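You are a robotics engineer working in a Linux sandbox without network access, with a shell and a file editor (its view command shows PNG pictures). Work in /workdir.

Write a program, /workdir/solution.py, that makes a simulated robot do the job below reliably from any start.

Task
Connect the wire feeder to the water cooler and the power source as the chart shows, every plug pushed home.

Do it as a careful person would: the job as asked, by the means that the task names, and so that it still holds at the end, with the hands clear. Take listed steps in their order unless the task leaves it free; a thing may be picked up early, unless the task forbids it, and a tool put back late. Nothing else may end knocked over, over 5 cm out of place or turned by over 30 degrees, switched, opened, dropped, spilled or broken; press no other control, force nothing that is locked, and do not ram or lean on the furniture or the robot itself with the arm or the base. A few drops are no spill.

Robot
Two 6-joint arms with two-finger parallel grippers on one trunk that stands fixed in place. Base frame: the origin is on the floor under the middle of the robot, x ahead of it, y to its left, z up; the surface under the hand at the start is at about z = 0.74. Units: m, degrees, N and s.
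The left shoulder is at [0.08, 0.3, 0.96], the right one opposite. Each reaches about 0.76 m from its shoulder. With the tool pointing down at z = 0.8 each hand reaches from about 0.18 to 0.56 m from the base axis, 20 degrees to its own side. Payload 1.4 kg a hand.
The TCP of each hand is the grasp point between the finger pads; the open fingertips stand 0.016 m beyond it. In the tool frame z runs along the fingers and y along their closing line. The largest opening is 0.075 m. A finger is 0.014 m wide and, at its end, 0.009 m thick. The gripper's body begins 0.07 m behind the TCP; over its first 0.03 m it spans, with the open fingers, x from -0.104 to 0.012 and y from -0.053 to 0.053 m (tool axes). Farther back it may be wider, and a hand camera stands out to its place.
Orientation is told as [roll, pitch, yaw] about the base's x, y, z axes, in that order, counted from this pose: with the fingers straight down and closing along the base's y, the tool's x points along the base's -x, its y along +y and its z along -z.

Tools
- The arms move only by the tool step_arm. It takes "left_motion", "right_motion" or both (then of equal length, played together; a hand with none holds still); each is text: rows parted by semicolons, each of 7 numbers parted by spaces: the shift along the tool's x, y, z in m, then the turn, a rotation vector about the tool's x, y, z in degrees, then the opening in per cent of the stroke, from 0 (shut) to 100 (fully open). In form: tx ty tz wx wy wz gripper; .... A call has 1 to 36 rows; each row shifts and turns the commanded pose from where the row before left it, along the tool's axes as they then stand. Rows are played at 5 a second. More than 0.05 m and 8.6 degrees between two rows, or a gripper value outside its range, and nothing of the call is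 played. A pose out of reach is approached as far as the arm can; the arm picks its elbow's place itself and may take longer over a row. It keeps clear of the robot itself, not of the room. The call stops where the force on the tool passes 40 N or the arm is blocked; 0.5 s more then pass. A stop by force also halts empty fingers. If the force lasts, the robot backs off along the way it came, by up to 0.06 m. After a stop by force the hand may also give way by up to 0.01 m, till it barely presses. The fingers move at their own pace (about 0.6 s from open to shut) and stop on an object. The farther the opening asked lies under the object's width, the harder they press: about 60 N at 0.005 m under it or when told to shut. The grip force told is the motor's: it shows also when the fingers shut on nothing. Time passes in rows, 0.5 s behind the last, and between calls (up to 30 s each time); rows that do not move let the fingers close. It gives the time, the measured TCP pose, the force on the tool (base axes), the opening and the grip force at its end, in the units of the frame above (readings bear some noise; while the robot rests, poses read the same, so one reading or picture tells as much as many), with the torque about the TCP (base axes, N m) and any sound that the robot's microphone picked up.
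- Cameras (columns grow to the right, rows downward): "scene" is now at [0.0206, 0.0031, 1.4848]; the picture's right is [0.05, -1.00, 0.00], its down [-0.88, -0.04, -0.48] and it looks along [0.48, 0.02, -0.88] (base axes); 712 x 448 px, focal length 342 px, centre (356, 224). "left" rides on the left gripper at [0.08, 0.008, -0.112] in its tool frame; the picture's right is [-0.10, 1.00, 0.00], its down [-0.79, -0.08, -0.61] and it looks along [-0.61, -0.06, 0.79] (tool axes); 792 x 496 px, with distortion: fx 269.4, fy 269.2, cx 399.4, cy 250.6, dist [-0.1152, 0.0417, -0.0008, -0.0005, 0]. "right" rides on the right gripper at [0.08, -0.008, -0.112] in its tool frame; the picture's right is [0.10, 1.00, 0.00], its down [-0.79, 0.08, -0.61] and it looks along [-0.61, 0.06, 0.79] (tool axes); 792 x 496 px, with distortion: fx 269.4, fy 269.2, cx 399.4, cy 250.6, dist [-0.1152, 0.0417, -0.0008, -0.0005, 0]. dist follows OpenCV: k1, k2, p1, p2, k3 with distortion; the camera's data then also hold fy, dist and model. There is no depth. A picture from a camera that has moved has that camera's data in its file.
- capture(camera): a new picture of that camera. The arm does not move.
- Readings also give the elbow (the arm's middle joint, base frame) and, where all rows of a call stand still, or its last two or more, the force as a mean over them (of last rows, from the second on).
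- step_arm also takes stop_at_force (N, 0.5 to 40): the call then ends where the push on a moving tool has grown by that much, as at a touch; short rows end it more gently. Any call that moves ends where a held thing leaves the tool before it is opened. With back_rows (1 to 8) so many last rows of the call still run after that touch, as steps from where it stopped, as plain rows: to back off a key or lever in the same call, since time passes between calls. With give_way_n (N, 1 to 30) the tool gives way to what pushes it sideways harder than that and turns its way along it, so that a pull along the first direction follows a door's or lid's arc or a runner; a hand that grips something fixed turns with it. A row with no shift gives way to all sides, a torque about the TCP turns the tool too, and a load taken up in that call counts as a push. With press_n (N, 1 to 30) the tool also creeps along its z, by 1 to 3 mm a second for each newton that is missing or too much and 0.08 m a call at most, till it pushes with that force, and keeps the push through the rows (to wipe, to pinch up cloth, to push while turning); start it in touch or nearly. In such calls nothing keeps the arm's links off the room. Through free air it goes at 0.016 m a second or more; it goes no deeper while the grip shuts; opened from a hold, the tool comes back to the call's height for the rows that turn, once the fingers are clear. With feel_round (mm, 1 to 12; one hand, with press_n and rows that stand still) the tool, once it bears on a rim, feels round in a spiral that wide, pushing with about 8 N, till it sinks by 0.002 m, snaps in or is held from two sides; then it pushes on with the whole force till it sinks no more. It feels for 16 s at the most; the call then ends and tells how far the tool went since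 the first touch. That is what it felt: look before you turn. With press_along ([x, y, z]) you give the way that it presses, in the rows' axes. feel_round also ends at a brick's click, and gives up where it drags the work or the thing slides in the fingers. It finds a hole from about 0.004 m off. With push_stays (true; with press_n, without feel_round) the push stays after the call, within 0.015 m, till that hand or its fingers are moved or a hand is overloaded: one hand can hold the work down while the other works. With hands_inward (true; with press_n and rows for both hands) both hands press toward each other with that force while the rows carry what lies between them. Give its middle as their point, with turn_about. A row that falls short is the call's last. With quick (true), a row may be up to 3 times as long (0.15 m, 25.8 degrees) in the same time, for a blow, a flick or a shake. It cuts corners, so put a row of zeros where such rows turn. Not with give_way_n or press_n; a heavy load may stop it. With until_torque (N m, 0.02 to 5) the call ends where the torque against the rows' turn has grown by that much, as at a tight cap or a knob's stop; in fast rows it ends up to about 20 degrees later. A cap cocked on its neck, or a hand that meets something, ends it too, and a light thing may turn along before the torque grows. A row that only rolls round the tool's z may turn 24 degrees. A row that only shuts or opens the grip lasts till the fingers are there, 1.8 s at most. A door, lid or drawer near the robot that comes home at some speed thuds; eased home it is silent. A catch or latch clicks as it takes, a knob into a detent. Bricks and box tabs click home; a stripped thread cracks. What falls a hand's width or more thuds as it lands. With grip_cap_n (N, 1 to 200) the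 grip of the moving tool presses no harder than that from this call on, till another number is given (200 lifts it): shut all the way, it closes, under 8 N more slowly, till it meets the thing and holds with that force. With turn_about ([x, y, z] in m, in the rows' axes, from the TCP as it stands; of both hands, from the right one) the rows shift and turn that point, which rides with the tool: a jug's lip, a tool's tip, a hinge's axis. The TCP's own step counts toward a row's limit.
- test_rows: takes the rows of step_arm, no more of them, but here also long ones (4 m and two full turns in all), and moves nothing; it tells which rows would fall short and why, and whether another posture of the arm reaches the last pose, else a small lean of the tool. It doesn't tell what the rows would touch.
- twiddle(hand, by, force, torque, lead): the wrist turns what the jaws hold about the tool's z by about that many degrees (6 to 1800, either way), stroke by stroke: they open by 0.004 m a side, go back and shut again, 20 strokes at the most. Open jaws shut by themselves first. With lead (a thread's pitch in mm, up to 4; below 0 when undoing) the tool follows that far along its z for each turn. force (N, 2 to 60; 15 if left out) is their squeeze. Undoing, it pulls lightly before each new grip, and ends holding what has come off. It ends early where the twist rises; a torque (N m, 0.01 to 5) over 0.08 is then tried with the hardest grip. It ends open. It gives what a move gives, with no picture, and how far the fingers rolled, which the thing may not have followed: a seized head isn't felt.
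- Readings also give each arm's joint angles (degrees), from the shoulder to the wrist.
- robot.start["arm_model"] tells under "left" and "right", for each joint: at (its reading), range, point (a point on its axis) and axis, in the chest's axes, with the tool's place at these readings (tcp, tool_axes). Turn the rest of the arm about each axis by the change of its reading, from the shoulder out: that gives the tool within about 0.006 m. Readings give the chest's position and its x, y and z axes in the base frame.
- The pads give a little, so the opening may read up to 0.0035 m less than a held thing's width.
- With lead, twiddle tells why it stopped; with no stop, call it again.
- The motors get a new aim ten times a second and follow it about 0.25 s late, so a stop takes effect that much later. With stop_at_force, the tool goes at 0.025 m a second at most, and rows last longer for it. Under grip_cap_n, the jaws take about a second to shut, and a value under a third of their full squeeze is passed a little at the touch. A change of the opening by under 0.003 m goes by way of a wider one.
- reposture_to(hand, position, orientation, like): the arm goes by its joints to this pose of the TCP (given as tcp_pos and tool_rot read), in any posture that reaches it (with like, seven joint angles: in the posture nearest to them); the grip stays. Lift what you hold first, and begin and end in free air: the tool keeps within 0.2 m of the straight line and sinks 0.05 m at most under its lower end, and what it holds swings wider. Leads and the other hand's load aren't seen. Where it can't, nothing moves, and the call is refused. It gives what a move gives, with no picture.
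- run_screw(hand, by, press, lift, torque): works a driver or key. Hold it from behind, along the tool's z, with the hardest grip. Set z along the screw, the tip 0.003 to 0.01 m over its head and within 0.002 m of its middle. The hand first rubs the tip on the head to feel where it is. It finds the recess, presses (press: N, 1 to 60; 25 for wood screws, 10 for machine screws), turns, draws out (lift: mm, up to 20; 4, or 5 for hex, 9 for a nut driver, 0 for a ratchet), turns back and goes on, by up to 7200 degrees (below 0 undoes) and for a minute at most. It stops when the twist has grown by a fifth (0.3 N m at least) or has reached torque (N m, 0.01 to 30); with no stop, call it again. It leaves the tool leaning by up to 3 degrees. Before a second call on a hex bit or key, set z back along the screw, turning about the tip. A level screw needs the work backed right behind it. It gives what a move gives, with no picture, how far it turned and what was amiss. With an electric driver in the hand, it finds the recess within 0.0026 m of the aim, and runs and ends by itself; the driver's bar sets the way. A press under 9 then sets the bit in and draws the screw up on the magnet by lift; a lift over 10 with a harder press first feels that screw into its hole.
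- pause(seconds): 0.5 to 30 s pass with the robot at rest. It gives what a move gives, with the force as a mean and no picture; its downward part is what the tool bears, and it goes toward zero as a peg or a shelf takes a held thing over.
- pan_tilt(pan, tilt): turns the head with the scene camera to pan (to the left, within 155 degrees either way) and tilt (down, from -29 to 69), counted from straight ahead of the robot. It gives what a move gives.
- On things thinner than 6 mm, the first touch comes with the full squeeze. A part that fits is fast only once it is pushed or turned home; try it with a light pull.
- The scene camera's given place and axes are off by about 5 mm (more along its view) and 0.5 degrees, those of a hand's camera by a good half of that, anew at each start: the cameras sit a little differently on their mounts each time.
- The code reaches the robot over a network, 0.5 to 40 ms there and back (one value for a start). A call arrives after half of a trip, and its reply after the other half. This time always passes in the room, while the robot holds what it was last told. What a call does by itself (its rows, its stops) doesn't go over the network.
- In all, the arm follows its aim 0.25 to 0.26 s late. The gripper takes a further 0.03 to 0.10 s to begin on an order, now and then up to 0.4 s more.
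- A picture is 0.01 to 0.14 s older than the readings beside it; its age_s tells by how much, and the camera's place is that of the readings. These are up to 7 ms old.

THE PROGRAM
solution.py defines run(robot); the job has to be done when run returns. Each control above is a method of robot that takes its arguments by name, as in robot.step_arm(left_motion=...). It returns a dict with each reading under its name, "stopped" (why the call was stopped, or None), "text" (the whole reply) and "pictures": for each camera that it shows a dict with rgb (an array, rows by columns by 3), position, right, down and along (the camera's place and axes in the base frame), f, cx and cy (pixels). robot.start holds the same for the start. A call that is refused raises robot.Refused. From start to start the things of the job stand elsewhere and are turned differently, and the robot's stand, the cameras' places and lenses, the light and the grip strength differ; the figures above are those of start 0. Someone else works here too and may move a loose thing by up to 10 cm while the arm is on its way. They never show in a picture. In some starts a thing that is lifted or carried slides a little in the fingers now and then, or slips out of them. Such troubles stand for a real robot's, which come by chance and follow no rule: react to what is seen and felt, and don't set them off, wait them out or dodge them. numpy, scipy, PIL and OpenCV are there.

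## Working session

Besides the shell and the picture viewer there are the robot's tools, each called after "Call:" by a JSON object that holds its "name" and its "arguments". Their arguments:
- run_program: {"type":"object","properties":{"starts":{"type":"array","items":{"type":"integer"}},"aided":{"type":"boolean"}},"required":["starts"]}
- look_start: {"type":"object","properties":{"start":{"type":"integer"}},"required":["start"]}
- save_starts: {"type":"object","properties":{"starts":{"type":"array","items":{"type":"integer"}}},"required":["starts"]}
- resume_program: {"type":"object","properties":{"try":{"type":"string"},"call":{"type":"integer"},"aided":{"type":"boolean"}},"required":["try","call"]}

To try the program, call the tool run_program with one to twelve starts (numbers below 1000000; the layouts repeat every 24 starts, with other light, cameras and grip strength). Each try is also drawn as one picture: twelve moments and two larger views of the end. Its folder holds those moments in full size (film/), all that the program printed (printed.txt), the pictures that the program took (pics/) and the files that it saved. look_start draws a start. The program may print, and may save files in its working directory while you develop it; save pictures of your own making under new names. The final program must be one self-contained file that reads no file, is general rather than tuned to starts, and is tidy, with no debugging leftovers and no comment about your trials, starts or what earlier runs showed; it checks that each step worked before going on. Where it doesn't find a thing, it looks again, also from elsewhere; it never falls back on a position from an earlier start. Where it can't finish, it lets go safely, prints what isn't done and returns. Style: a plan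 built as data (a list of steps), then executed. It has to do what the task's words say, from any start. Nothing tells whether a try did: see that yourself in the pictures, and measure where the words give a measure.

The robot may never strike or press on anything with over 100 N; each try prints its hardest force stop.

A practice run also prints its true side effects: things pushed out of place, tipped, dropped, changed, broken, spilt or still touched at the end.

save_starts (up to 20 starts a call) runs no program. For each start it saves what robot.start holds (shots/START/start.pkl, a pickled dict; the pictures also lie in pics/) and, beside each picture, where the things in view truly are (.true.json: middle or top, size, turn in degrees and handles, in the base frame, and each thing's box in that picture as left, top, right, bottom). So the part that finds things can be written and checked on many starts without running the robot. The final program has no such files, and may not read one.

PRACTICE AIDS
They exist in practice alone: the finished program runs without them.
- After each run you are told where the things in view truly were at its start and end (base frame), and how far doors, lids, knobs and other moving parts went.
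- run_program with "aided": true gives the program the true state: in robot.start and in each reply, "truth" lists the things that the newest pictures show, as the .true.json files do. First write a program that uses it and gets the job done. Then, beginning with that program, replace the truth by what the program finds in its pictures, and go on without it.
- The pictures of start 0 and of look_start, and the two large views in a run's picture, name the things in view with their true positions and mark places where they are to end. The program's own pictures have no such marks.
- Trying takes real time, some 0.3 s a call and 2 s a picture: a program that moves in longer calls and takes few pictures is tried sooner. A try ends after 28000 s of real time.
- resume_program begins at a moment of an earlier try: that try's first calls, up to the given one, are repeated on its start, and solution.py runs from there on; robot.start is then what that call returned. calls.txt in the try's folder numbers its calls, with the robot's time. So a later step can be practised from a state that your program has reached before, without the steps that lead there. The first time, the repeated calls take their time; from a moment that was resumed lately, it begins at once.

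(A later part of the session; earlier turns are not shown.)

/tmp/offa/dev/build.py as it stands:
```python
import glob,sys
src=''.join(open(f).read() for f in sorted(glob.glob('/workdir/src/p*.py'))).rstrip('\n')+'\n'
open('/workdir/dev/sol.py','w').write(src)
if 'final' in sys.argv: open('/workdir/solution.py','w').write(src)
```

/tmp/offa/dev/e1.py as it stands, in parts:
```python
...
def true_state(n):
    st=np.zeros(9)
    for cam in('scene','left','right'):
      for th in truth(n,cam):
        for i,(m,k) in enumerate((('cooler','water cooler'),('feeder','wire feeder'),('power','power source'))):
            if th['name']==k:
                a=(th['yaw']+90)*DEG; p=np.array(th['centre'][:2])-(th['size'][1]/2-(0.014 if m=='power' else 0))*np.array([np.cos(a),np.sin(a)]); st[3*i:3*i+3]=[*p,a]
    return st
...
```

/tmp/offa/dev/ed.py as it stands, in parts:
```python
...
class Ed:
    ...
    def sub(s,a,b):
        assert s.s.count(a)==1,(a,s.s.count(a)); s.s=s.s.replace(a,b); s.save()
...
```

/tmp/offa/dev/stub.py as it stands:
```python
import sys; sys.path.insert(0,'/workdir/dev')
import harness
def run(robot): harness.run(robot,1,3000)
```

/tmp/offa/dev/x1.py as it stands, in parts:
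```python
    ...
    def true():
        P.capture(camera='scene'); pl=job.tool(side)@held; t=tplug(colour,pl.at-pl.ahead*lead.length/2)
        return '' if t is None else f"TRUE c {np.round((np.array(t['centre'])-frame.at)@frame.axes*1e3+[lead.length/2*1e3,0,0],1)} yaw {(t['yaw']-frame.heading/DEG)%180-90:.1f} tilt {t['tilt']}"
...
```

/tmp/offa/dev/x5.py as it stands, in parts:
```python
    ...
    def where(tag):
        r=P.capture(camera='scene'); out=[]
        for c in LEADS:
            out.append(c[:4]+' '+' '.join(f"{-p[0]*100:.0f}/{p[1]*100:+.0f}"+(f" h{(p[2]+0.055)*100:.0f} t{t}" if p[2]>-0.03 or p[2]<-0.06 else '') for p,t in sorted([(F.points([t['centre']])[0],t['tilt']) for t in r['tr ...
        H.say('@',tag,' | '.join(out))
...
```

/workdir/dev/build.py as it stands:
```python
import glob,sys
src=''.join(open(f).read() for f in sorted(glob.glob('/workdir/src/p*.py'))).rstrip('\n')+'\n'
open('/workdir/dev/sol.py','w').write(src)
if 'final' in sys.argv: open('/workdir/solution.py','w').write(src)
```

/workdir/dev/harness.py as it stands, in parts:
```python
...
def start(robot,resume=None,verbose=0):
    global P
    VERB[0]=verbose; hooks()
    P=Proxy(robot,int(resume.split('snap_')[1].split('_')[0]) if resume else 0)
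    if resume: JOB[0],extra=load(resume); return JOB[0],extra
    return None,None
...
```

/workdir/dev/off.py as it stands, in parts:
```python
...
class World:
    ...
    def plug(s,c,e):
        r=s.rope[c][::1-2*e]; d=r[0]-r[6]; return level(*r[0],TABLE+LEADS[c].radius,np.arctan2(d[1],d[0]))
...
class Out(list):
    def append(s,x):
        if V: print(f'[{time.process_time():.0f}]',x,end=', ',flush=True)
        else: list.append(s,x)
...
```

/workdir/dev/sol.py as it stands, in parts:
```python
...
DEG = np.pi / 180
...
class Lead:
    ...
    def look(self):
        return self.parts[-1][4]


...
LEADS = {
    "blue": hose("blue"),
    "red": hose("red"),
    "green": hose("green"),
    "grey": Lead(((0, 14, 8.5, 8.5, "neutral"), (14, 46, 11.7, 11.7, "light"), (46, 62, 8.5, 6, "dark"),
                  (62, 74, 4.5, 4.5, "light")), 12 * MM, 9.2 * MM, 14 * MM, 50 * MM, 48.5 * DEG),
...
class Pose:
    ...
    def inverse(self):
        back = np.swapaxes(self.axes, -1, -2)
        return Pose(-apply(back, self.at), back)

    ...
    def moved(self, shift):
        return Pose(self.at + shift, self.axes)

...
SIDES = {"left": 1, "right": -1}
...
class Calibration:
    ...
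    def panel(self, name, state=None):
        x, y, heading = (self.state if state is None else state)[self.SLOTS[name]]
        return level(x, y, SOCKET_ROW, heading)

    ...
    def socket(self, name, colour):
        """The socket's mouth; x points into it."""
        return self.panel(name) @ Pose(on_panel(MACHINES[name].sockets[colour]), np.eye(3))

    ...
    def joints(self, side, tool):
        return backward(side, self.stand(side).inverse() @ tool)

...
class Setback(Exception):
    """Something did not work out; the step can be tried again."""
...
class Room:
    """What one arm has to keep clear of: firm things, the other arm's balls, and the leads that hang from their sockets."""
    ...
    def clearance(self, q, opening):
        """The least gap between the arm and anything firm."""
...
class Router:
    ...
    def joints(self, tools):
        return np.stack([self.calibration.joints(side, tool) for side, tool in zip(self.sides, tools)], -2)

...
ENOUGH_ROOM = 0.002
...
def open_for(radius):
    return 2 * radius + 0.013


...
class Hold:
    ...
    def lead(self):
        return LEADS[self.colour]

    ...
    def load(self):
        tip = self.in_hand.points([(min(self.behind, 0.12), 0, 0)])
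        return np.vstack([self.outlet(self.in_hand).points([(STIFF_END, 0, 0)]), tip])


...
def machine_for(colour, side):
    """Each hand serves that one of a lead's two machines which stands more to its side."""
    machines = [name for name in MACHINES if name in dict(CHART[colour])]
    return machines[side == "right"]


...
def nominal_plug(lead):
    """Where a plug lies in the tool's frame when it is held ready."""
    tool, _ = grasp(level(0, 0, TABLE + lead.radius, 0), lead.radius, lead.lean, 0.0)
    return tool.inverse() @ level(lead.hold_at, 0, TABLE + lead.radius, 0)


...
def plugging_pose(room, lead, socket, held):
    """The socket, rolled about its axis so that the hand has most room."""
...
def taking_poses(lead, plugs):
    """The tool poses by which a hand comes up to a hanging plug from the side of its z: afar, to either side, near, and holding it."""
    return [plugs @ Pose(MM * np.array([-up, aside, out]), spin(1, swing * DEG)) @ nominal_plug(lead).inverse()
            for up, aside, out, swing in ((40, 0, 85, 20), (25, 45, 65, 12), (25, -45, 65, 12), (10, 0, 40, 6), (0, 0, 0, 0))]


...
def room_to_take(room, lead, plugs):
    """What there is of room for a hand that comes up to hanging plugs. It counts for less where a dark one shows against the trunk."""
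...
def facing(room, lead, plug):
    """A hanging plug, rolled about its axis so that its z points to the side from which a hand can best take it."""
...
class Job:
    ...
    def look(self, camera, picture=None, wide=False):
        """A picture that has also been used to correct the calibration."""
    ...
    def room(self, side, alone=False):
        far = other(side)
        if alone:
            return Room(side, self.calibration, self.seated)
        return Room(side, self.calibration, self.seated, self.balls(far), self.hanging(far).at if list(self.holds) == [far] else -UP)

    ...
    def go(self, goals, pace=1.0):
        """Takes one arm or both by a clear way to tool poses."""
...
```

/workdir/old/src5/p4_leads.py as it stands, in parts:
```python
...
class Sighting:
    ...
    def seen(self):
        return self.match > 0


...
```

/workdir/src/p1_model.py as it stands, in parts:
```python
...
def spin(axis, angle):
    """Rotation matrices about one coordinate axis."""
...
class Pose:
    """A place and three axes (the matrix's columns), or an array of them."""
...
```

```bash
cd /workdir/dev; cat e1.py | head -40; cat > r2.py <<'E'
import sys; sys.path.insert(0,'/workdir/dev')
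from e1 import *
import sol,pickle
for n in range(24):
    class R: Refused=Exception
    r=R(); r.start=pickle.load(open(f'/workdir/shots/{n}/start.pkl','rb')); job=Job(r)
    job.look('scene',r.start['pictures']['scene']); st=true_state(n); job.calibration.state[:9]=np.where(st!=0,st,job.calibration.state[:9])
    C=job.calibration; F=C.panel('feeder'); out=[]
    for colour in LEADS:
        for side in SIDES:
            m=machine_for(colour,side); lead=LEADS[colour]; held=nominal_plug(lead); room=Room(side,C,[])
            mouth=plugging_pose(room,lead,C.socket(m,colour),held)
            t=mouth.moved(lead.pin*mouth.ahead)@held.inverse(); q=C.joints(side,t)
            out.append(f'{side[0].upper()}{colour[:3]} {q[2]/DEG:.0f}/r{np.arcsin(mouth.axes[2,1])/DEG:.0f}/g{room.clearance(q,open_for(lead.radius))*1e3:.0f}')
    print(n,F.at[:2].round(2),round(F.heading/DEG),' '.join(out),flush=True)
E
python3 r2.py
```

```text
"""true camera poses of a run's hand pictures, with the machines at their true places"""
import sys,glob,json,os; sys.path.insert(0,'/workdir/dev')
from c1 import *
def run_pictures(run):
    d=sorted(glob.glob(f'/workdir/runs/{run}*'))[0]; L=pickle.load(open(d+'/log.pkl','rb'))
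    files=[f for f in sorted(glob.glob(d+'/pics/*.png'),key=lambda f:int(os.path.basename(f).split('_')[0])) if not os.path.basename(f).startswith('000')]
    last=None; out=[]; i=0
    for n,name,kw,r in L:
        if 'left_tcp_pos' in r: last=r
        if name=='capture':
            f=files[i]; i+=1; p=json.load(open(f[:-4]+'.json')); p['rgb']=np.array(Image.open(f).convert('RGB'))
            out.append((n,kw['camera'],p,last,r.get('truth'),f))
    return d,out
def true_state(n):
    st=np.zeros(9)
    for cam in('scene','left','right'):
      for th in truth(n,cam):
        for i,(m,k) in enumerate((('cooler','water cooler'),('feeder','wire feeder'),('power','power source'))):
            if th['name']==k:
                a=(th['yaw']+90)*DEG; p=np.array(th['centre'][:2])-(th['size'][1]/2-(0.014 if m=='power' else 0))*np.array([np.cos(a),np.sin(a)]); st[3*i:3*i+3]=[*p,a]
    return st
if __name__=='__main__':
    run=sys.argv[1]; d,pics=run_pictures(run); n0=int(d.split('start')[1])
    import harness
    job=harness.load(sorted(glob.glob(d+'/snap_*.pkl'))[-1])[0]; C=job.calibration
    st=true_state(n0%24); print('est',C.state[:9].round(3),'true',st.round(3))
    base=C.state.copy(); k=[i for i in (0,3,6) if st[i]]; off=np.mean([st[i:i+2]-base[i:i+2] for i in k],0); base[[0,3,6]]+=off[0]; base[[1,4,7]]+=off[1]
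    res=[]
    for n,cam,p,r,tr,f in pics:
        if cam=='scene': continue
        read=Pose(np.array(r[cam+'_tcp_pos']),rpy(r[cam+'_tool_rot'])); v=View(cam,p)
        C.state=base.copy(); C.state[21:24]=0; C.state[30:33]=0
        C.covariance=np.diag(np.square([0.0007,0.0007,0.15*DEG]*3+[1e-4]*6+([1.5*DEG]*3+[2.5*DEG]*3+[0.004]*3)*2))
        v.pose=C.camera(v); v.mark_trunk(); v.mark_hand(C.mount[cam],r[cam+'_opening']); v.classify()
        ok=C.update(v,v.robot,True)
        tool=v.pose@C.mount[cam].inverse(); q=backward(cam,read); dq=backward(cam,tool)-q
        tv=turn_vector(tool.axes@read.axes.T)/DEG; print(n,cam[0],int(ok),'rot',np.round(tv,1),'q',np.round(q/DEG).astype(int),'dq',np.round(dq/DEG,1),'dp',np.round((tool.at-read.at)*1e3),round(r[cam+'_opening'],3))
        if ok: res.append((n,cam,q,dq,r[cam+'_opening']))
    pickle.dump(res,open(f'/workdir/dev/e1_{run}.pkl','wb'))
0 [0.5  0.05] 1 Lblu 153/r0/g9 Rblu 56/r5/g9 Lred 154/r0/g9 Rred 68/r0/g18 Lgre 113/r0/g9 Rgre 130/r0/g9 Lgre 98/r0/g17 Rgre 136/r-5/g8 Lbla 86/r0/g10 Rbla 130/r-45/g10
1 [ 0.51 -0.02] 0 Lblu 142/r0/g9 Rblu 78/r0/g9 Lred 139/r0/g9 Rred 90/r0/g18 Lgre 97/r0/g9 Rgre 141/r0/g9 Lgre 78/r0/g17 Rgre 140/r-5/g8 Lbla 58/r0/g10 Rbla 133/r35/g8
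2 [ 0.48 -0.12] -1 Lblu 137/r0/g9 Rblu 109/r0/g9 Lred 125/r0/g9 Rred 116/r0/g18 Lgre 72/r0/g9 Rgre 139/r0/g9 Lgre 51/r-5/g17 Rgre 137/r-5/g8 Lbla 41/r-15/g10 Rbla 124/r35/g8
3 [ 0.47 -0.01] 2 Lblu 142/r0/g9 Rblu 83/r0/g9 Lred 139/r0/g9 Rred 95/r0/g18 Lgre 107/r0/g9 Rgre 131/r20/g6 Lgre 88/r0/g17 Rgre 125/r-5/g8 Lbla 72/r0/g10 Rbla 145/r35/g8
4 [ 0.55 -0.06] 1 Lblu 128/r0/g9 Rblu 82/r0/g9 Lred 122/r0/g9 Rred 92/r0/g18 Lgre 74/r0/g9 Rgre 124/r0/g9 Lgre 46/r0/g17 Rgre 125/r-5/g8 Lbla 48/r-15/g10 Rbla 126/r35/g8
5 [ 0.49 -0.07] 0 Lblu 141/r0/g9 Rblu 95/r0/g9 Lred 134/r0/g9 Rred 105/r0/g18 Lgre 89/r0/g9 Rgre 137/r10/g9 Lgre 67/r0/g17 Rgre 136/r-5/g8 Lbla 39/r0/g10 Rbla 144/r35/g8
6 [0.52 0.08] 3 Lblu 144/r0/g9 Rblu 48/r10/g9 Lred 146/r0/g9 Rred 53/r0/g18 Lgre 113/r0/g9 Rgre 128/r0/g9 Lgre 99/r0/g17 Rgre 132/r-5/g8 Lbla 96/r-10/g10 Rbla 150/r35/g8
7 [0.54 0.04] -3 Lblu 123/r0/g9 Rblu 41/r5/g9 Lred 125/r0/g9 Rred 57/r0/g18 Lgre 105/r0/g9 Rgre 129/r0/g9 Lgre 91/r0/g17 Rgre 130/r-5/g8 Lbla 79/r0/g10 Rbla 129/r35/g8
8 [0.53 0.02] 0 Lblu 131/r0/g9 Rblu 56/r0/g9 Lred 127/r0/g9 Rred 73/r0/g18 Lgre 101/r0/g9 Rgre 114/r0/g9 Lgre 84/r0/g17 Rgre 116/r-5/g8 Lbla 69/r0/g10 Rbla 124/r35/g8
9 [ 0.49 -0.02] 3 Lblu 142/r0/g9 Rblu 84/r0/g9 Lred 139/r0/g9 Rred 96/r0/g18 Lgre 99/r0/g9 Rgre 131/r0/g9 Lgre 80/r0/g17 Rgre 134/r-5/g8 Lbla 60/r0/g10 Rbla 144/r35/g8
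10 [ 0.52 -0.07] 0 Lblu 128/r0/g9 Rblu 88/r0/g9 Lred 122/r0/g9 Rred 98/r0/g18 Lgre 79/r0/g9 Rgre 124/r0/g9 Lgre 53/r0/g17 Rgre 123/r-5/g8 Lbla 45/r-10/g10 Rbla 114/r35/g8
11 [ 0.54 -0.07] 3 Lblu 128/r0/g9 Rblu 87/r0/g9 Lred 122/r0/g9 Rred 96/r0/g18 Lgre 74/r0/g9 Rgre 131/r0/g9 Lgre 43/r0/g17 Rgre 130/r-5/g8 Lbla 45/r-15/g10 Rbla 123/r35/g8
12 [0.44 0.35] 45 Lblu 150/r-50/g-19 Rblu 14/r0/g-1021 Lred 153/r50/g-2 Rred 14/r0/g-1021 Lgre 139/r0/g9 Rgre 14/r0/g-1021 Lgre 123/r0/g17 Rgre 14/r0/g-1021 Lbla 112/r0/g10 Rbla 14/r0/g-1021
13 [0.54 0.03] -4 Lblu 134/r0/g9 Rblu 46/r5/g9 Lred 131/r0/g9 Rred 60/r0/g18 Lgre 104/r0/g9 Rgre 132/r0/g9 Lgre 90/r0/g17 Rgre 135/r-5/g8 Lbla 77/r0/g10 Rbla 142/r35/g8
14 [0.45 0.03] 1 Lblu 152/r0/g9 Rblu 72/r0/g9 Lred 151/r0/g9 Rred 87/r0/g18 Lgre 120/r0/g9 Rgre 146/r0/g9 Lgre 103/r0/g17 Rgre 146/r-5/g8 Lbla 90/r0/g10 Rbla 145/r35/g8
15 [ 0.53 -0.07] -1 Lblu 124/r0/g9 Rblu 84/r0/g9 Lred 118/r0/g9 Rred 95/r0/g18 Lgre 79/r0/g9 Rgre 134/r0/g9 Lgre 54/r0/g17 Rgre 130/r-5/g8 Lbla 45/r-10/g10 Rbla 114/r35/g8
16 [ 0.54 -0.06] 2 Lblu 127/r0/g9 Rblu 86/r0/g9 Lred 120/r0/g9 Rred 96/r0/g18 Lgre 75/r0/g9 Rgre 125/r0/g9 Lgre 46/r0/g17 Rgre 123/r-5/g8 Lbla 47/r-15/g10 Rbla 114/r35/g8
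17 [ 0.49 -0.01] -2 Lblu 144/r0/g9 Rblu 74/r0/g9 Lred 137/r0/g9 Rred 88/r0/g18 Lgre 105/r0/g9 Rgre 124/r5/g9 Lgre 88/r0/g17 Rgre 125/r-5/g8 Lbla 72/r0/g10 Rbla 138/r35/g8
18 [ 0.5  -0.06] 0 Lblu 141/r0/g9 Rblu 92/r0/g9 Lred 134/r0/g9 Rred 102/r0/g18 Lgre 88/r0/g9 Rgre 141/r0/g9 Lgre 65/r0/g17 Rgre 139/r-5/g8 Lbla 49/r-5/g10 Rbla 131/r35/g8
19 [0.51 0.09] 1 Lblu 142/r0/g9 Rblu 51/r15/g9 Lred 145/r0/g9 Rred 46/r0/g18 Lgre 118/r0/g9 Rgre 124/r0/g9 Lgre 105/r0/g17 Rgre 127/r-5/g8 Lbla 94/r0/g10 Rbla 138/r35/g8
20 [ 0.48 -0.07] 0 Lblu 140/r0/g9 Rblu 97/r0/g9 Lred 131/r0/g9 Rred 107/r0/g18 Lgre 88/r0/g9 Rgre 139/r5/g9 Lgre 65/r0/g17 Rgre 138/r-5/g8 Lbla 49/r-5/g10 Rbla 140/r35/g8
21 [ 0.54 -0.05] -1 Lblu 132/r0/g9 Rblu 88/r10/g9 Lred 124/r0/g9 Rred 89/r0/g18 Lgre 82/r0/g9 Rgre 126/r0/g9 Lgre 59/r0/g17 Rgre 123/r-5/g8 Lbla 41/r-5/g10 Rbla 111/r35/g8
22 [0.47 0.04] -5 Lblu 155/r0/g9 Rblu 58/r5/g9 Lred 155/r0/g9 Rred 70/r0/g18 Lgre 121/r0/g9 Rgre 143/r0/g9 Lgre 107/r0/g17 Rgre 145/r-5/g8 Lbla 97/r0/g10 Rbla 152/r35/g8
23 [ 0.55 -0.1 ] -4 Lblu 125/r0/g9 Rblu 90/r5/g9 Lred 115/r0/g9 Rred 96/r0/g18 Lgre 65/r0/g9 Rgre 98/r0/g9 Lgre 52/r-10/g14 Rgre 96/r-5/g8 Lbla 44/r-20/g10 Rbla 86/r35/g8
```

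```bash
cd /workdir; ls shots/12 shots/12/pics; python3 - <<'E'
import json,glob
for f in glob.glob('/workdir/shots/12/pics/*scene*.true.json'):
    d=json.load(open(f)); 
    for t in (d if isinstance(d,list) else d.get('things',d)): print({k:v for k,v in t.items() if k!='box'})
E
```

```text
shots/12:
pics
start.pkl

shots/12/pics:
000_left.json
000_left.png
000_left.true.json
000_right.json
000_right.png
000_right.true.json
000_scene.json
000_scene.png
000_scene.true.json
{'name': 'blue hose', 'centre': [0.272, 0.421, 0.747], 'corners': [[0.458, 0.3, 0.757], [0.458, 0.3, 0.757], [0.085, 0.541, 0.749], [0.085, 0.541, 0.749]], 'top_z': 0.757}
{'name': 'blue plug', 'centre': [0.063, 0.555, 0.749], 'size': [0.018, 0.018, 0.056], 'yaw': 56.0, 'tilt': 90, 'foot_top_z': [0.738, 0.76]}
{'name': 'blue plug', 'centre': [0.479, 0.287, 0.759], 'size': [0.018, 0.018, 0.056], 'yaw': -133.0, 'tilt': 93, 'foot_top_z': [0.745, 0.772]}
{'name': 'red hose', 'centre': [0.363, 0.307, 0.746], 'corners': [[0.539, 0.172, 0.749], [0.539, 0.172, 0.749], [0.178, 0.429, 0.749], [0.178, 0.429, 0.749]], 'top_z': 0.749}
{'name': 'red plug', 'centre': [0.155, 0.442, 0.749], 'size': [0.018, 0.018, 0.056], 'yaw': 60.0, 'tilt': 90, 'foot_top_z': [0.738, 0.76]}
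{'name': 'red plug', 'centre': [0.56, 0.156, 0.749], 'size': [0.018, 0.018, 0.056], 'yaw': -128.0, 'tilt': 90, 'foot_top_z': [0.738, 0.76]}
{'name': 'green hose', 'centre': [0.558, 0.185, 0.746], 'corners': [[0.704, 0.017, 0.749], [0.416, 0.356, 0.749], [0.416, 0.356, 0.749], [0.704, 0.017, 0.749]], 'top_z': 0.749}
{'name': 'green plug', 'centre': [0.399, 0.376, 0.749], 'size': [0.018, 0.018, 0.057], 'yaw': -140.0, 'tilt': 90, 'foot_top_z': [0.738, 0.76]}
{'name': 'green plug', 'centre': [0.722, -0.002, 0.749], 'size': [0.018, 0.018, 0.057], 'yaw': 42.0, 'tilt': 90, 'foot_top_z': [0.738, 0.76]}
{'name': 'grey lead', 'centre': [0.372, 0.103, 0.746], 'corners': [[0.527, -0.056, 0.752], [0.228, 0.272, 0.752], [0.228, 0.272, 0.752], [0.527, -0.056, 0.752]], 'top_z': 0.752}
{'name': 'grey plug', 'centre': [0.21, 0.295, 0.752], 'size': [0.024, 0.024, 0.062], 'yaw': -141.0, 'tilt': 90, 'foot_top_z': [0.738, 0.766]}
{'name': 'grey plug', 'centre': [0.547, -0.076, 0.752], 'size': [0.024, 0.024, 0.062], 'yaw': 45.0, 'tilt': 90, 'foot_top_z': [0.738, 0.766]}
{'name': 'black lead', 'centre': [0.275, 0.185, 0.751], 'corners': [[0.458, 0.059, 0.753], [0.458, 0.059, 0.753], [0.087, 0.303, 0.753], [0.087, 0.303, 0.753]], 'top_z': 0.755}
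{'name': 'black plug', 'centre': [0.49, 0.037, 0.753], 'size': [0.026, 0.026, 0.082], 'yaw': -124.0, 'tilt': 90, 'foot_top_z': [0.735, 0.771]}
{'name': 'water cooler', 'centre': [0.356, 0.615, 0.861], 'size': [0.17, 0.24, 0.243], 'yaw': -44.0, 'tilt': 0, 'foot_top_z': [0.74, 0.983], 'handles': [[0.356, 0.615, 0.972]]}
{'name': 'wire feeder', 'centre': [0.538, 0.443, 0.861], 'size': [0.29, 0.27, 0.243], 'yaw': -45.0, 'tilt': 0, 'foot_top_z': [0.74, 0.983], 'handles': [[0.538, 0.443, 0.972]]}
```

View /workdir/shots/12/pics/000_scene.png

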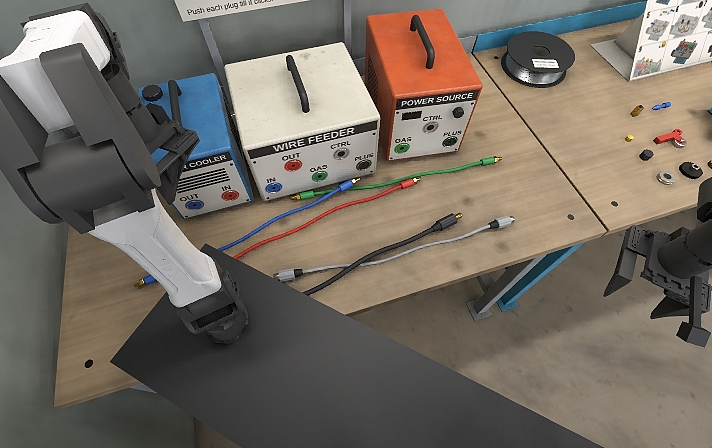

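```bash
cd /workdir; python3 - <<'E'
import sys; sys.path.insert(0,'dev'); from ed import Ed
e=Ed('p6')
e.sub("""    plugs = plug @ Pose(np.zeros(3), spin(0, np.arange(-180, 180, 4) * DEG))
    gap = room_to_take(room, lead, plugs)
    if gap.max() < ENOUGH_ROOM:
        raise Setback("the hanging plug is out of reach")
    return plugs[np.argmax(gap)]""","""    rolls = np.arange(-180, 180, 4) * DEG
    plugs = plug @ Pose(np.zeros(3), spin(0, rolls))
    gap = room_to_take(room, lead, plugs)
    if gap.max() < ENOUGH_ROOM:
        raise Setback("the hanging plug is out of reach")
    return plugs[np.argmax(np.where(gap < ENOUGH_ROOM, -1, gap - 0.004 * np.abs(rolls)))]""")
e=Ed('p7')
e.sub("""        return facing(self.room(side), lead, seen)
""","""        plug = facing(self.room(side), lead, seen)
        if plug.axes[:, 2] @ seen.axes[:, 2] < np.cos(25 * DEG):
            self.go({side: taking_poses(lead, plug)[0]})
        return plug
""")
E
cat dev/ed.py; python3 dev/build.py; sed -i 's/harness.run(robot,1,3000)/harness.run(robot,1,2700)/' solution.py dev/stub.py; cat solution.py; cd dev; (python3 off.py 6 > a.txt 2>&1 &) ; python3 off.py 11 > b.txt 2>&1; sleep 3; cat a.txt b.txt
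```

```text
import glob
class Ed:
    def __init__(s,p): s.p=p if '/' in p else glob.glob(f'/workdir/src/{p}_*.py')[0]; s.s=open(s.p).read()
    def sub(s,a,b):
        assert s.s.count(a)==1,(a,s.s.count(a)); s.s=s.s.replace(a,b); s.save()
    def cut(s,a,b,new):
        i=s.s.index(a); j=s.s.index(b,i) if b else len(s.s); s.s=s.s[:i]+new+s.s[j:]; s.save()
    def save(s): open(s.p,'w').write(s.s)
import sys; sys.path.insert(0,'/workdir/dev')
import harness
def run(robot): harness.run(robot,1,2700)
6 10 49s rows 886 | black L  hois take let_ take IN IN | green R  hois take let_ take IN IN | grey R  hois take let_ take IN IN | red L  down | blue L  hois take let_ take IN IN | red L  hois take let_ take IN IN
11 10 77s rows 991 | black L  hois take let_ take IN IN | green R  hois take let_ take !!Setback: there is no clear way !!Setback: there is no clear way IN IN | grey L  hois take let_ take IN IN | red L  down | blue L  hois take let_ take IN IN | red L  hois take let_ take IN IN
```

```bash
cd /workdir/dev; cat d2.py; (python3 off.py -v 11 > a.txt 2>&1 &) ; python3 off.py -v 10 > b.txt 2>&1; sleep 20; cat a.txt b.txt
```

```text
from fv import *
import harness as H, sol
job,_=H.load('/workdir/runs/033_start48/snap_401_step.pkl'); H.JOB[0]=job
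print([H.ts(s,job.tool(s)) for s in job.holds], job.cable, [h.cable for h in job.holds.values()], job.seated)
goals={side: spread_pose(job.room(side, alone=True), hold, job.cable) for side, hold in job.holds.items()}
goal = np.array([job.calibration.joints(side, tool) for side, tool in goals.items()])
movers = [Mover(job.room(side, alone=True), max(job.body.opening[side], job.body.grip[side]), job.holds[side].load) for side in goals]
R=Router(movers,[],tether_length(job.cable)); start=np.array([job.joints(s) for s in goals])
print(list(goals)); print((start/DEG).round(),(goal/DEG).round())
rise=R.climb_out(start); print((rise/DEG).round()); print(R.gaps(np.array([start,rise,goal])).round(3))
line=R.straight(rise,goal,np.linspace(0,1,15)); print(R.gaps(line).round(3)); print((line.reshape(15,-1)/DEG).round())
[4] 
  black, [5] L 25/+18@89 s34 flip l0 r0 m12, [5] hois, [7] >L 7/+4@27 h68 dip-40 r-135 #22, [7] take, [8] let_, [8] >L 23/+29@87 h42 r-60 R 24/-11@-48 h42 r45 #16, [10] >R 12/+13@-18 h68 dip-60 r30 L 17/+20@87 h20 dip60 r-30 #9, [10] take, [11] >R 24/-11@-48 h42 r45 L 22/+26@42 h42 r-45 #14, [12] >L 9/-6@0 h6 r-15 R 22/-45@-82 h7 #14, [12] IN, [12] >R 11/-27@-6 h6 r35 #11, [12] IN, [12] 
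  green, [14] R 9/-24@-100 s80 flip l20 r-15 m-12, [14] hois, [16] >R 26/-43@-138 h51 r60 #12, [16] >R 11/+3@-78 h56 r105 #11, [16] take, [17] let_, [17] >R 25/-8@-93 h42 dip-20 r60 L 23/+24@27 h42 r-45 #14, [20] >L 11/-9@-18 h64 dip-60 r-30 R 20/-8@-168 h25 dip45 r15 #18, [20] take, [31] >L 23/+25@42 h42 r-45 R 25/-9@-48 h42 r45 #0, [31] !!Setback: there is no clear way, [41] >L 23/+25@42 h42 r-45 R 25/-9@-48 h42 r45 #0, [41] !!Setback: there is no clear way, [50] >L 23/+25@42 h42 r-45 R 25/-9@-48 h42 r45 #31, [50] >L 8/+4@-0 h6 R 22/-33@-92 h7 #11, [50] IN, [52] >R 10/-23@-6 h6 #14, [52] IN, [52] 
  grey, [54] L 18/+16@87 s28 flip l0 r0 m13, [54] hois, [57] >L 15/+25@72 h54 r-60 #11, [57] >L 7/+7@42 h59 r-120 #9, [57] take, [58] let_, [58] >L 23/+28@87 h42 r-60 R 24/-10@-48 h42 r45 #14, [63] >R 8/+16@-18 h65 dip-60 r30 L 18/+19@162 h20 dip60 r-15 #25, [63] take, [65] >R 24/-10@-48 h42 r45 L 23/+25@42 h42 r-45 #14, [65] >L 8/-2@0 h12 R 20/-39@-82 h7 #14, [65] IN, [66] >R 10/-29@-6 h12 #12, [66] IN, [66] 
  red, [68] L 15/+28@100 s28 flip l0 r0 m13, [68] down, [68] >L 17/+48@88 h7 #5, [69] 
  blue, [71] L -2/+44@83 s28 flip l20 r0 m11, [71] hois, [74] >L 15/+22@87 h56 dip-20 r-75 #24, [74] >L 7/+7@57 h58 r-120 #9, [74] take, [74] let_, [75] >L 23/+27@87 h42 dip-20 r-60 R 25/-9@-48 h42 r45 #14, [79] >R 8/+19@12 h64 dip-60 r15 L 19/+21@147 h21 dip45 r-30 #14, [79] take, [80] >R 25/-9@-48 h42 r45 L 23/+25@42 h42 r-45 #14, [80] >R 8/+7@-0 h6 L 20/+45@78 h7 #10, [80] IN, [80] >L 7/+27@-3 h6 #11, [80] IN, [80] 
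  red, [4] 
  black, [5] L 24/+15@90 s34 flip l0 r0 m12, [5] hois, [7] >L 11/+16@45 h68 dip-40 r-135 #21, [7] take, [7] let_, [8] >L 24/+29@90 h42 r-60 R 22/-11@-45 h42 r45 #15, [10] >R 9/+15@-15 h68 dip-60 r45 L 20/+20@150 h20 dip60 r-30 #13, [10] take, [11] >R 22/-11@-45 h42 r45 L 22/+25@45 h42 r-45 #14, [12] >L 9/-6@-0 h6 r-10 R 20/-46@-80 h7 #14, [12] IN, [12] >R 6/-29@-3 h6 r35 #12, [12] IN, [12] 
  green, [14] L 11/+15@98 s28 flip l40 r0 m11, [14] hois, [16] >L 20/+14@105 h58 r-75 #12, [16] take, [17] let_, [17] >L 24/+26@105 h42 dip-20 r-60 R 23/-10@-45 h42 r45 #14, [20] >R 8/+18@15 h64 dip-60 r15 L 19/+22@135 h23 dip30 r15 #12, [20] take, [21] >R 23/-10@-45 h42 r45 L 23/+24@45 h42 r-45 #14, [21] >L 8/+4@0 h6 R 20/-32@-70 h7 #12, [21] IN, [22] >R 5/-25@-3 h6 #10, [22] IN, [22] 
  grey, [24] L 19/+24@96 s28 flip l0 r0 m9, [24] hois, [27] >L 7/+8@30 h62 dip-20 r-120 #19, [27] take, [27] let_, [28] >L 24/+27@90 h42 r-60 R 23/-11@-45 h42 r45 #15, [32] >R 8/+15@-15 h65 dip-60 r30 L 18/+19@150 h20 dip60 r-30 #15, [32] take, [33] >R 23/-11@-45 h42 r45 L 23/+25@45 h42 r-45 #14, [34] >L 8/-2@-0 h12 R 20/-38@-70 h7 #16, [34] IN, [34] >R 5/-31@-3 h12 #9, [34] IN, [34] 
  red, [36] L 13/+32@76 s28 l0 r0 m13, [36] down, [37] >L 16/+46@90 h7 #4, [37] 
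  blue, [39] R 11/-42@-101 s28 l0 r0 m13, [39] hois, [42] >R 16/-52@-105 h59 dip-40 r75 #13, [42] >R 15/+14@-120 h67 dip-75 #16, [42] take, [43] let_, [43] >R 22/-12@-60 h42 dip-20 r45 L 23/+24@45 h42 r-45 #14, [46] >L 12/+1@0 h63 dip-50 r-15 R 19/-5@-90 h21 dip45 #11, [46] take, [47] >L 23/+24@45 h42 r-45 R 23/-10@-45 h42 r45 #15, [47] >R 8/+7@-0 h6 L 21/+44@80 h7 #10, [47] IN, [48] >L 7/+27@0 h6 #11, [48] IN, [48] 
  red, [50] L 16/+47@90 s28 l0 r0 m13, [50] hois, [54] >L 17/+42@105 h62 dip-75 r-75 #13, [54] >L 17/+1@120 h67 dip-75 #10, [54] take, [55] let_, [55] >L 22/+26@60 h42 dip-20 r-45 R 23/-10@-45 h42 r45 #14, [59] >R 8/+18@15 h64 dip-60 r15 L 15/+23@105 h21 dip45 r15 #12, [59] take, [61] >R 23/-10@-45 h42 r45 L 23/+24@45 h42 r-45 #14, [61] >R 8/+2@-0 h12 L 19/+38@70 h7 #9, [61] IN, [62] >L 7/+27@0 h6 #11, [62] IN, 10 10 58s rows 912 
```

Call:
{"name": "run_program", "arguments": {"starts": [54,55,56,57,58,59], "aided": true}}

```text
start 54: the program ran to its end; ended at 1347 s after 768 calls; force stops 0; side effects: none; picture: runs/034_start54/film.png
truly, at the start (base frame, m): blue hose middle [0.468, 0.241, 0.746]; blue plug middle [0.459, 0.489, 0.749], turned 4.0 degrees; blue plug middle [0.478, -0.007, 0.749], turned -178.0 degrees; red hose middle [0.313, 0.155, 0.746]; red plug middle [0.271, 0.399, 0.749], turned -171.0 degrees; red plug middle [0.359, -0.089, 0.749], turned 10.0 degrees; green hose middle [0.421, -0.09, 0.746]; green plug middle [0.459, 0.156, 0.749], turned 168.0 degrees; green plug middle [0.382, -0.336, 0.749], turned -8.0 degrees; grey lead middle [0.365, -0.044, 0.754]; grey plug middle [0.5, 0.162, 0.753], turned 145.0 degrees; grey plug middle [0.293, -0.28, 0.752], turned -9.0 degrees; black lead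 middle [0.244, -0.006, 0.748]; black plug middle [0.24, 0.255, 0.753], turned 0.0 degrees; black plug middle [0.248, -0.267, 0.753], turned -179.0 degrees; water cooler middle [0.594, 0.341, 0.861], turned -89.0 degrees
truly, at the end (base frame, m): blue hose middle [0.361, 0.268, 0.781]; blue plug middle [0.459, 0.378, 0.794], turned -87.0 degrees; blue plug middle [0.511, 0.188, 0.795], turned 93.0 degrees; red hose middle [0.362, 0.201, 0.811]; red plug middle [0.46, 0.298, 0.794], turned -88.0 degrees; red plug middle [0.513, 0.133, 0.855], turned 96.0 degrees; green hose middle [0.37, -0.016, 0.794]; green plug middle [0.515, 0.078, 0.795], turned -88.0 degrees; green plug middle [0.478, -0.12, 0.795], turned 85.0 degrees; grey lead middle [0.364, -0.074, 0.836]; grey plug middle [0.512, 0.022, 0.854], turned 91.0 degrees; grey plug middle [0.466, -0.181, 0.856], turned 93.0 degrees; black lead middle [0.351, -0.127, 0.782]; black plug middle [0.513, -0.032, 0.794], turned 93.0 degrees; black plug middle [0.459, -0.243, 0.794], turned 83.0 degrees; water cooler middle [0.594, 0.341, 0.861], turned -89.0 degrees
seated 10 missing [] setbacks 5 real 2681 cpu 307

start 55: the program ran to its end; ended at 1261 s after 736 calls; force stops 3, the hardest at 40 N; side effects: none; picture: runs/034_start55/film.png
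truly, at the start (base frame, m): blue hose middle [0.455, 0.242, 0.746]; blue plug middle [0.426, 0.488, 0.749], turned 180.0 degrees; blue plug middle [0.484, -0.005, 0.749], turned -175.0 degrees; red hose middle [0.392, 0.086, 0.746]; red plug middle [0.379, 0.333, 0.749], turned 177.0 degrees; red plug middle [0.404, -0.162, 0.749], turned -179.0 degrees; green hose middle [0.454, -0.12, 0.746]; green plug middle [0.425, 0.127, 0.749], turned -179.0 degrees; green plug middle [0.483, -0.367, 0.749], turned -175.0 degrees; grey lead middle [0.339, -0.104, 0.746]; grey plug middle [0.345, 0.147, 0.752], turned 179.0 degrees; grey plug middle [0.337, -0.355, 0.752], turned -1.0 degrees; black lead middle [0.288, -0.027, 0.748]; black plug middle [0.287, 0.235, 0.753], turned 0.0 degrees; black plug middle [0.288, -0.288, 0.753], turned -180.0 degrees; water cooler middle [0.679, 0.292, 0.861], turned -93.0 degrees
truly, at the end (base frame, m): blue hose middle [0.415, 0.248, 0.783]; blue plug middle [0.548, 0.339, 0.794], turned 88.0 degrees; blue plug middle [0.532, 0.148, 0.795], turned -92.0 degrees; red hose middle [0.409, 0.179, 0.813]; red plug middle [0.543, 0.259, 0.794], turned 88.0 degrees; red plug middle [0.529, 0.093, 0.855], turned -91.0 degrees; green hose middle [0.398, -0.072, 0.788]; green plug middle [0.528, 0.038, 0.795], turned -95.0 degrees; green plug middle [0.513, -0.184, 0.795], turned 92.0 degrees; grey lead middle [0.389, -0.132, 0.847]; grey plug middle [0.519, -0.017, 0.854], turned 91.0 degrees; grey plug middle [0.508, -0.246, 0.856], turned -91.0 degrees; black lead middle [0.38, -0.189, 0.778]; black plug middle [0.515, -0.071, 0.794], turned -89.0 degrees; black plug middle [0.51, -0.308, 0.794], turned 93.0 degrees
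seated 10 missing [] setbacks 9 real 2364 cpu 250

start 56: the program ran to its end; ended at 1068 s after 595 calls; force stops 2, the hardest at 40 N; side effects: none; picture: runs/034_start56/film.png
truly, at the start (base frame, m): blue hose middle [0.489, 0.124, 0.746]; blue plug middle [0.488, 0.372, 0.749], turned 178.0 degrees; blue plug middle [0.491, -0.124, 0.749], turned 177.0 degrees; red hose middle [0.413, 0.049, 0.746]; red plug middle [0.425, 0.297, 0.749], turned -3.0 degrees; red plug middle [0.4, -0.198, 0.749], turned 176.0 degrees; green hose middle [0.397, -0.024, 0.751]; green plug middle [0.321, 0.212, 0.749], turned 16.0 degrees; green plug middle [0.48, -0.258, 0.749], turned -158.0 degrees; grey lead middle [0.384, -0.138, 0.753]; grey plug middle [0.448, 0.106, 0.752], turned -16.0 degrees; grey plug middle [0.314, -0.379, 0.752], turned 166.0 degrees; black lead middle [0.292, 0.038, 0.748]; black plug middle [0.275, 0.299, 0.753], turned 3.0 degrees; black plug middle [0.308, -0.222, 0.753], turned -176.0 degrees; water cooler middle [0.658, 0.29, 0.861], turned -86.0 degrees
truly, at the end (base frame, m): blue hose middle [0.387, 0.227, 0.781]; blue plug middle [0.521, 0.321, 0.794], turned 95.0 degrees; blue plug middle [0.504, 0.14, 0.795], turned -88.0 degrees; red hose middle [0.388, 0.159, 0.811]; red plug middle [0.526, 0.242, 0.794], turned 93.0 degrees; red plug middle [0.505, 0.086, 0.855], turned -87.0 degrees; green hose middle [0.409, -0.077, 0.795]; green plug middle [0.505, 0.031, 0.795], turned 91.0 degrees; green plug middle [0.56, -0.188, 0.795], turned -97.0 degrees; grey lead middle [0.4, -0.142, 0.84]; grey plug middle [0.5, -0.024, 0.855], turned -89.0 degrees; grey plug middle [0.548, -0.249, 0.855],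 turned 84.0 degrees; black lead middle [0.386, -0.205, 0.786]; black plug middle [0.498, -0.08, 0.794], turned 92.0 degrees; black plug middle [0.538, -0.311, 0.794], turned 82.0 degrees
seated 10 missing [] setbacks 9 real 2014 cpu 258

start 57: the program ran to its end; ended at 1215 s after 717 calls; force stops 0; side effects: none; picture: runs/034_start57/film.png
truly, at the start (base frame, m): blue hose middle [0.403, 0.211, 0.746]; blue plug middle [0.375, 0.458, 0.749], turned -175.0 degrees; blue plug middle [0.43, -0.035, 0.749], turned -178.0 degrees; red hose middle [0.327, 0.077, 0.746]; red plug middle [0.302, 0.323, 0.749], turned -180.0 degrees; red plug middle [0.352, -0.17, 0.749], turned -176.0 degrees; green hose middle [0.371, -0.18, 0.746]; green plug middle [0.371, 0.068, 0.749], turned 174.0 degrees; green plug middle [0.37, -0.429, 0.749], turned 178.0 degrees; grey lead middle [0.3, -0.117, 0.746]; grey plug middle [0.298, 0.134, 0.752], turned -179.0 degrees; grey plug middle [0.306, -0.368, 0.752], turned 1.0 degrees; black lead middle [0.247, -0.131, 0.748]; black plug middle [0.246, 0.13, 0.753], turned 0.0 degrees; black plug middle [0.248, -0.392, 0.753], turned -180.0 degrees; water cooler middle [0.61, 0.25, 0.861], turned -90.0 degrees
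truly, at the end (base frame, m): blue hose middle [0.348, 0.189, 0.78]; blue plug middle [0.475, 0.29, 0.794], turned 89.0 degrees; blue plug middle [0.469, 0.096, 0.795], turned 57.0 degrees; red hose middle [0.348, 0.119, 0.816]; red plug middle [0.476, 0.21, 0.795], turned 90.0 degrees; red plug middle [0.472, 0.041, 0.855], turned -86.0 degrees; green hose middle [0.365, -0.119, 0.79]; green plug middle [0.475, -0.013, 0.794], turned 92.0 degrees; green plug middle [0.504, -0.227, 0.795], turned 44.0 degrees; grey lead middle [0.352, -0.176, 0.835]; grey plug middle [0.472, -0.069, 0.854], turned -89.0 degrees; grey plug middle [0.484, -0.286, 0.854], turned 77.0 degrees; black lead middle [0.336, -0.217, 0.778]; black plug middle [0.473, -0.123, 0.795], turned 91.0 degrees; black plug middle [0.468, -0.346, 0.794], turned -104.0 degrees; water cooler middle [0.61, 0.25, 0.861], turned -90.0 degrees
seated 10 missing [] setbacks 7 real 2242 cpu 239

start 58: the program ran to its end; ended at 883 s after 503 calls; force stops 0; side effects: hook red lead a on the floor; hook red lead b on the floor; picture: runs/034_start58/film.png
truly, at the start (base frame, m): blue hose middle [0.453, -0.247, 0.748]; blue plug middle [0.506, -0.005, 0.749], turned 168.0 degrees; blue plug middle [0.407, -0.491, 0.749], turned -11.0 degrees; red hose middle [0.351, -0.001, 0.749]; red plug middle [0.389, 0.243, 0.749], turned -3.0 degrees; red plug middle [0.272, -0.234, 0.753], turned 162.0 degrees; green hose middle [0.453, -0.166, 0.746]; green plug middle [0.425, 0.08, 0.749], turned 5.0 degrees; green plug middle [0.49, -0.412, 0.749], turned -173.0 degrees; grey lead middle [0.368, -0.087, 0.746]; grey plug middle [0.341, 0.162, 0.752], turned -178.0 degrees; grey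 plug middle [0.394, -0.336, 0.752], turned 0.0 degrees; black lead middle [0.291, -0.192, 0.748]; black plug middle [0.293, 0.069, 0.753], turned -179.0 degrees; black plug middle [0.29, -0.453, 0.753], turned -180.0 degrees; water cooler middle [0.66, 0.2, 0.861], turned -90.0 degrees
truly, at the end (base frame, m): blue hose middle [0.392, 0.141, 0.781]; blue plug middle [0.526, 0.24, 0.794], turned 91.0 degrees; blue plug middle [0.508, 0.042, 0.795], turned -88.0 degrees; green hose middle [0.402, -0.183, 0.793]; green plug middle [0.507, -0.068, 0.794], turned 90.0 degrees; green plug middle [0.544, -0.286, 0.795], turned -89.0 degrees; grey lead middle [0.393, -0.241, 0.849]; grey plug middle [0.502, -0.123, 0.855], turned 91.0 degrees; grey plug middle [0.535, -0.348, 0.856], turned -94.0 degrees; black lead middle [0.383, -0.296, 0.779]; black plug middle [0.5, -0.178, 0.794], turned 91.0 degrees; black plug middle [0.531, -0.41, 0.794], turned 90.0 degrees
seated 8 missing ['red/f', 'red/c'] setbacks 11 real 1583 cpu 195

start 59: the program ran to its end; ended at 1385 s after 667 calls; force stops 5, the hardest at 47 N; side effects: hook red lead a is still touched; hook red lead b is still touched; picture: runs/034_start59/film.png
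truly, at the start (base frame, m): blue hose middle [0.52, 0.126, 0.746]; blue plug middle [0.541, 0.373, 0.749], turned -4.0 degrees; blue plug middle [0.495, -0.121, 0.749], turned 174.0 degrees; red hose middle [0.429, -0.042, 0.747]; red plug middle [0.381, 0.201, 0.749], turned -169.0 degrees; red plug middle [0.486, -0.283, 0.749], turned 5.0 degrees; green hose middle [0.477, -0.118, 0.746]; green plug middle [0.506, 0.128, 0.749], turned 173.0 degrees; green plug middle [0.448, -0.365, 0.749], turned -6.0 degrees; grey lead middle [0.351, -0.172, 0.746]; grey plug middle [0.351, 0.079, 0.752], turned -180.0 degrees; grey plug middle [0.354, -0.423, 0.752], turned 0.0 degrees; black lead middle [0.289, -0.169, 0.748]; black plug middle [0.277, 0.091, 0.753], turned 2.0 degrees; black plug middle [0.3, -0.43, 0.753], turned -177.0 degrees; water cooler middle [0.66, 0.2, 0.861], turned -90.0 degrees
truly, at the end (base frame, m): blue hose middle [0.399, 0.138, 0.784]; blue plug middle [0.526, 0.24, 0.794], turned 91.0 degrees; blue plug middle [0.522, 0.045, 0.795], turned -87.0 degrees; red hose middle [0.347, 0.202, 1.173]; red plug middle [0.34, 0.226, 0.941], turned 135.0 degrees; red plug middle [0.409, 0.147, 1.397], turned -49.0 degrees; green hose middle [0.29, 0.124, 0.717]; green plug middle [0.514, 0.104, 0.749], turned -96.0 degrees; green plug middle [0.239, 0.124, 0.595], turned 112.0 degrees; grey lead middle [0.393, -0.215, 0.836]; grey plug middle [0.525, -0.12, 0.855], turned 92.0 degrees; grey plug middle [0.514, -0.329, 0.855], turned -93.0 degrees; black lead middle [0.382, -0.28, 0.782]; black plug middle [0.526, -0.175, 0.794], turned 92.0 degrees; black plug middle [0.51, -0.391, 0.794], turned 87.0 degrees; water cooler middle [0.66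, 0.2, 0.861], turned -90.0 degrees
TIMEOUT
seated 6 missing ['red/f', 'red/c', 'green/f', 'green/p'] setbacks 31 real 2726 cpu 447
```

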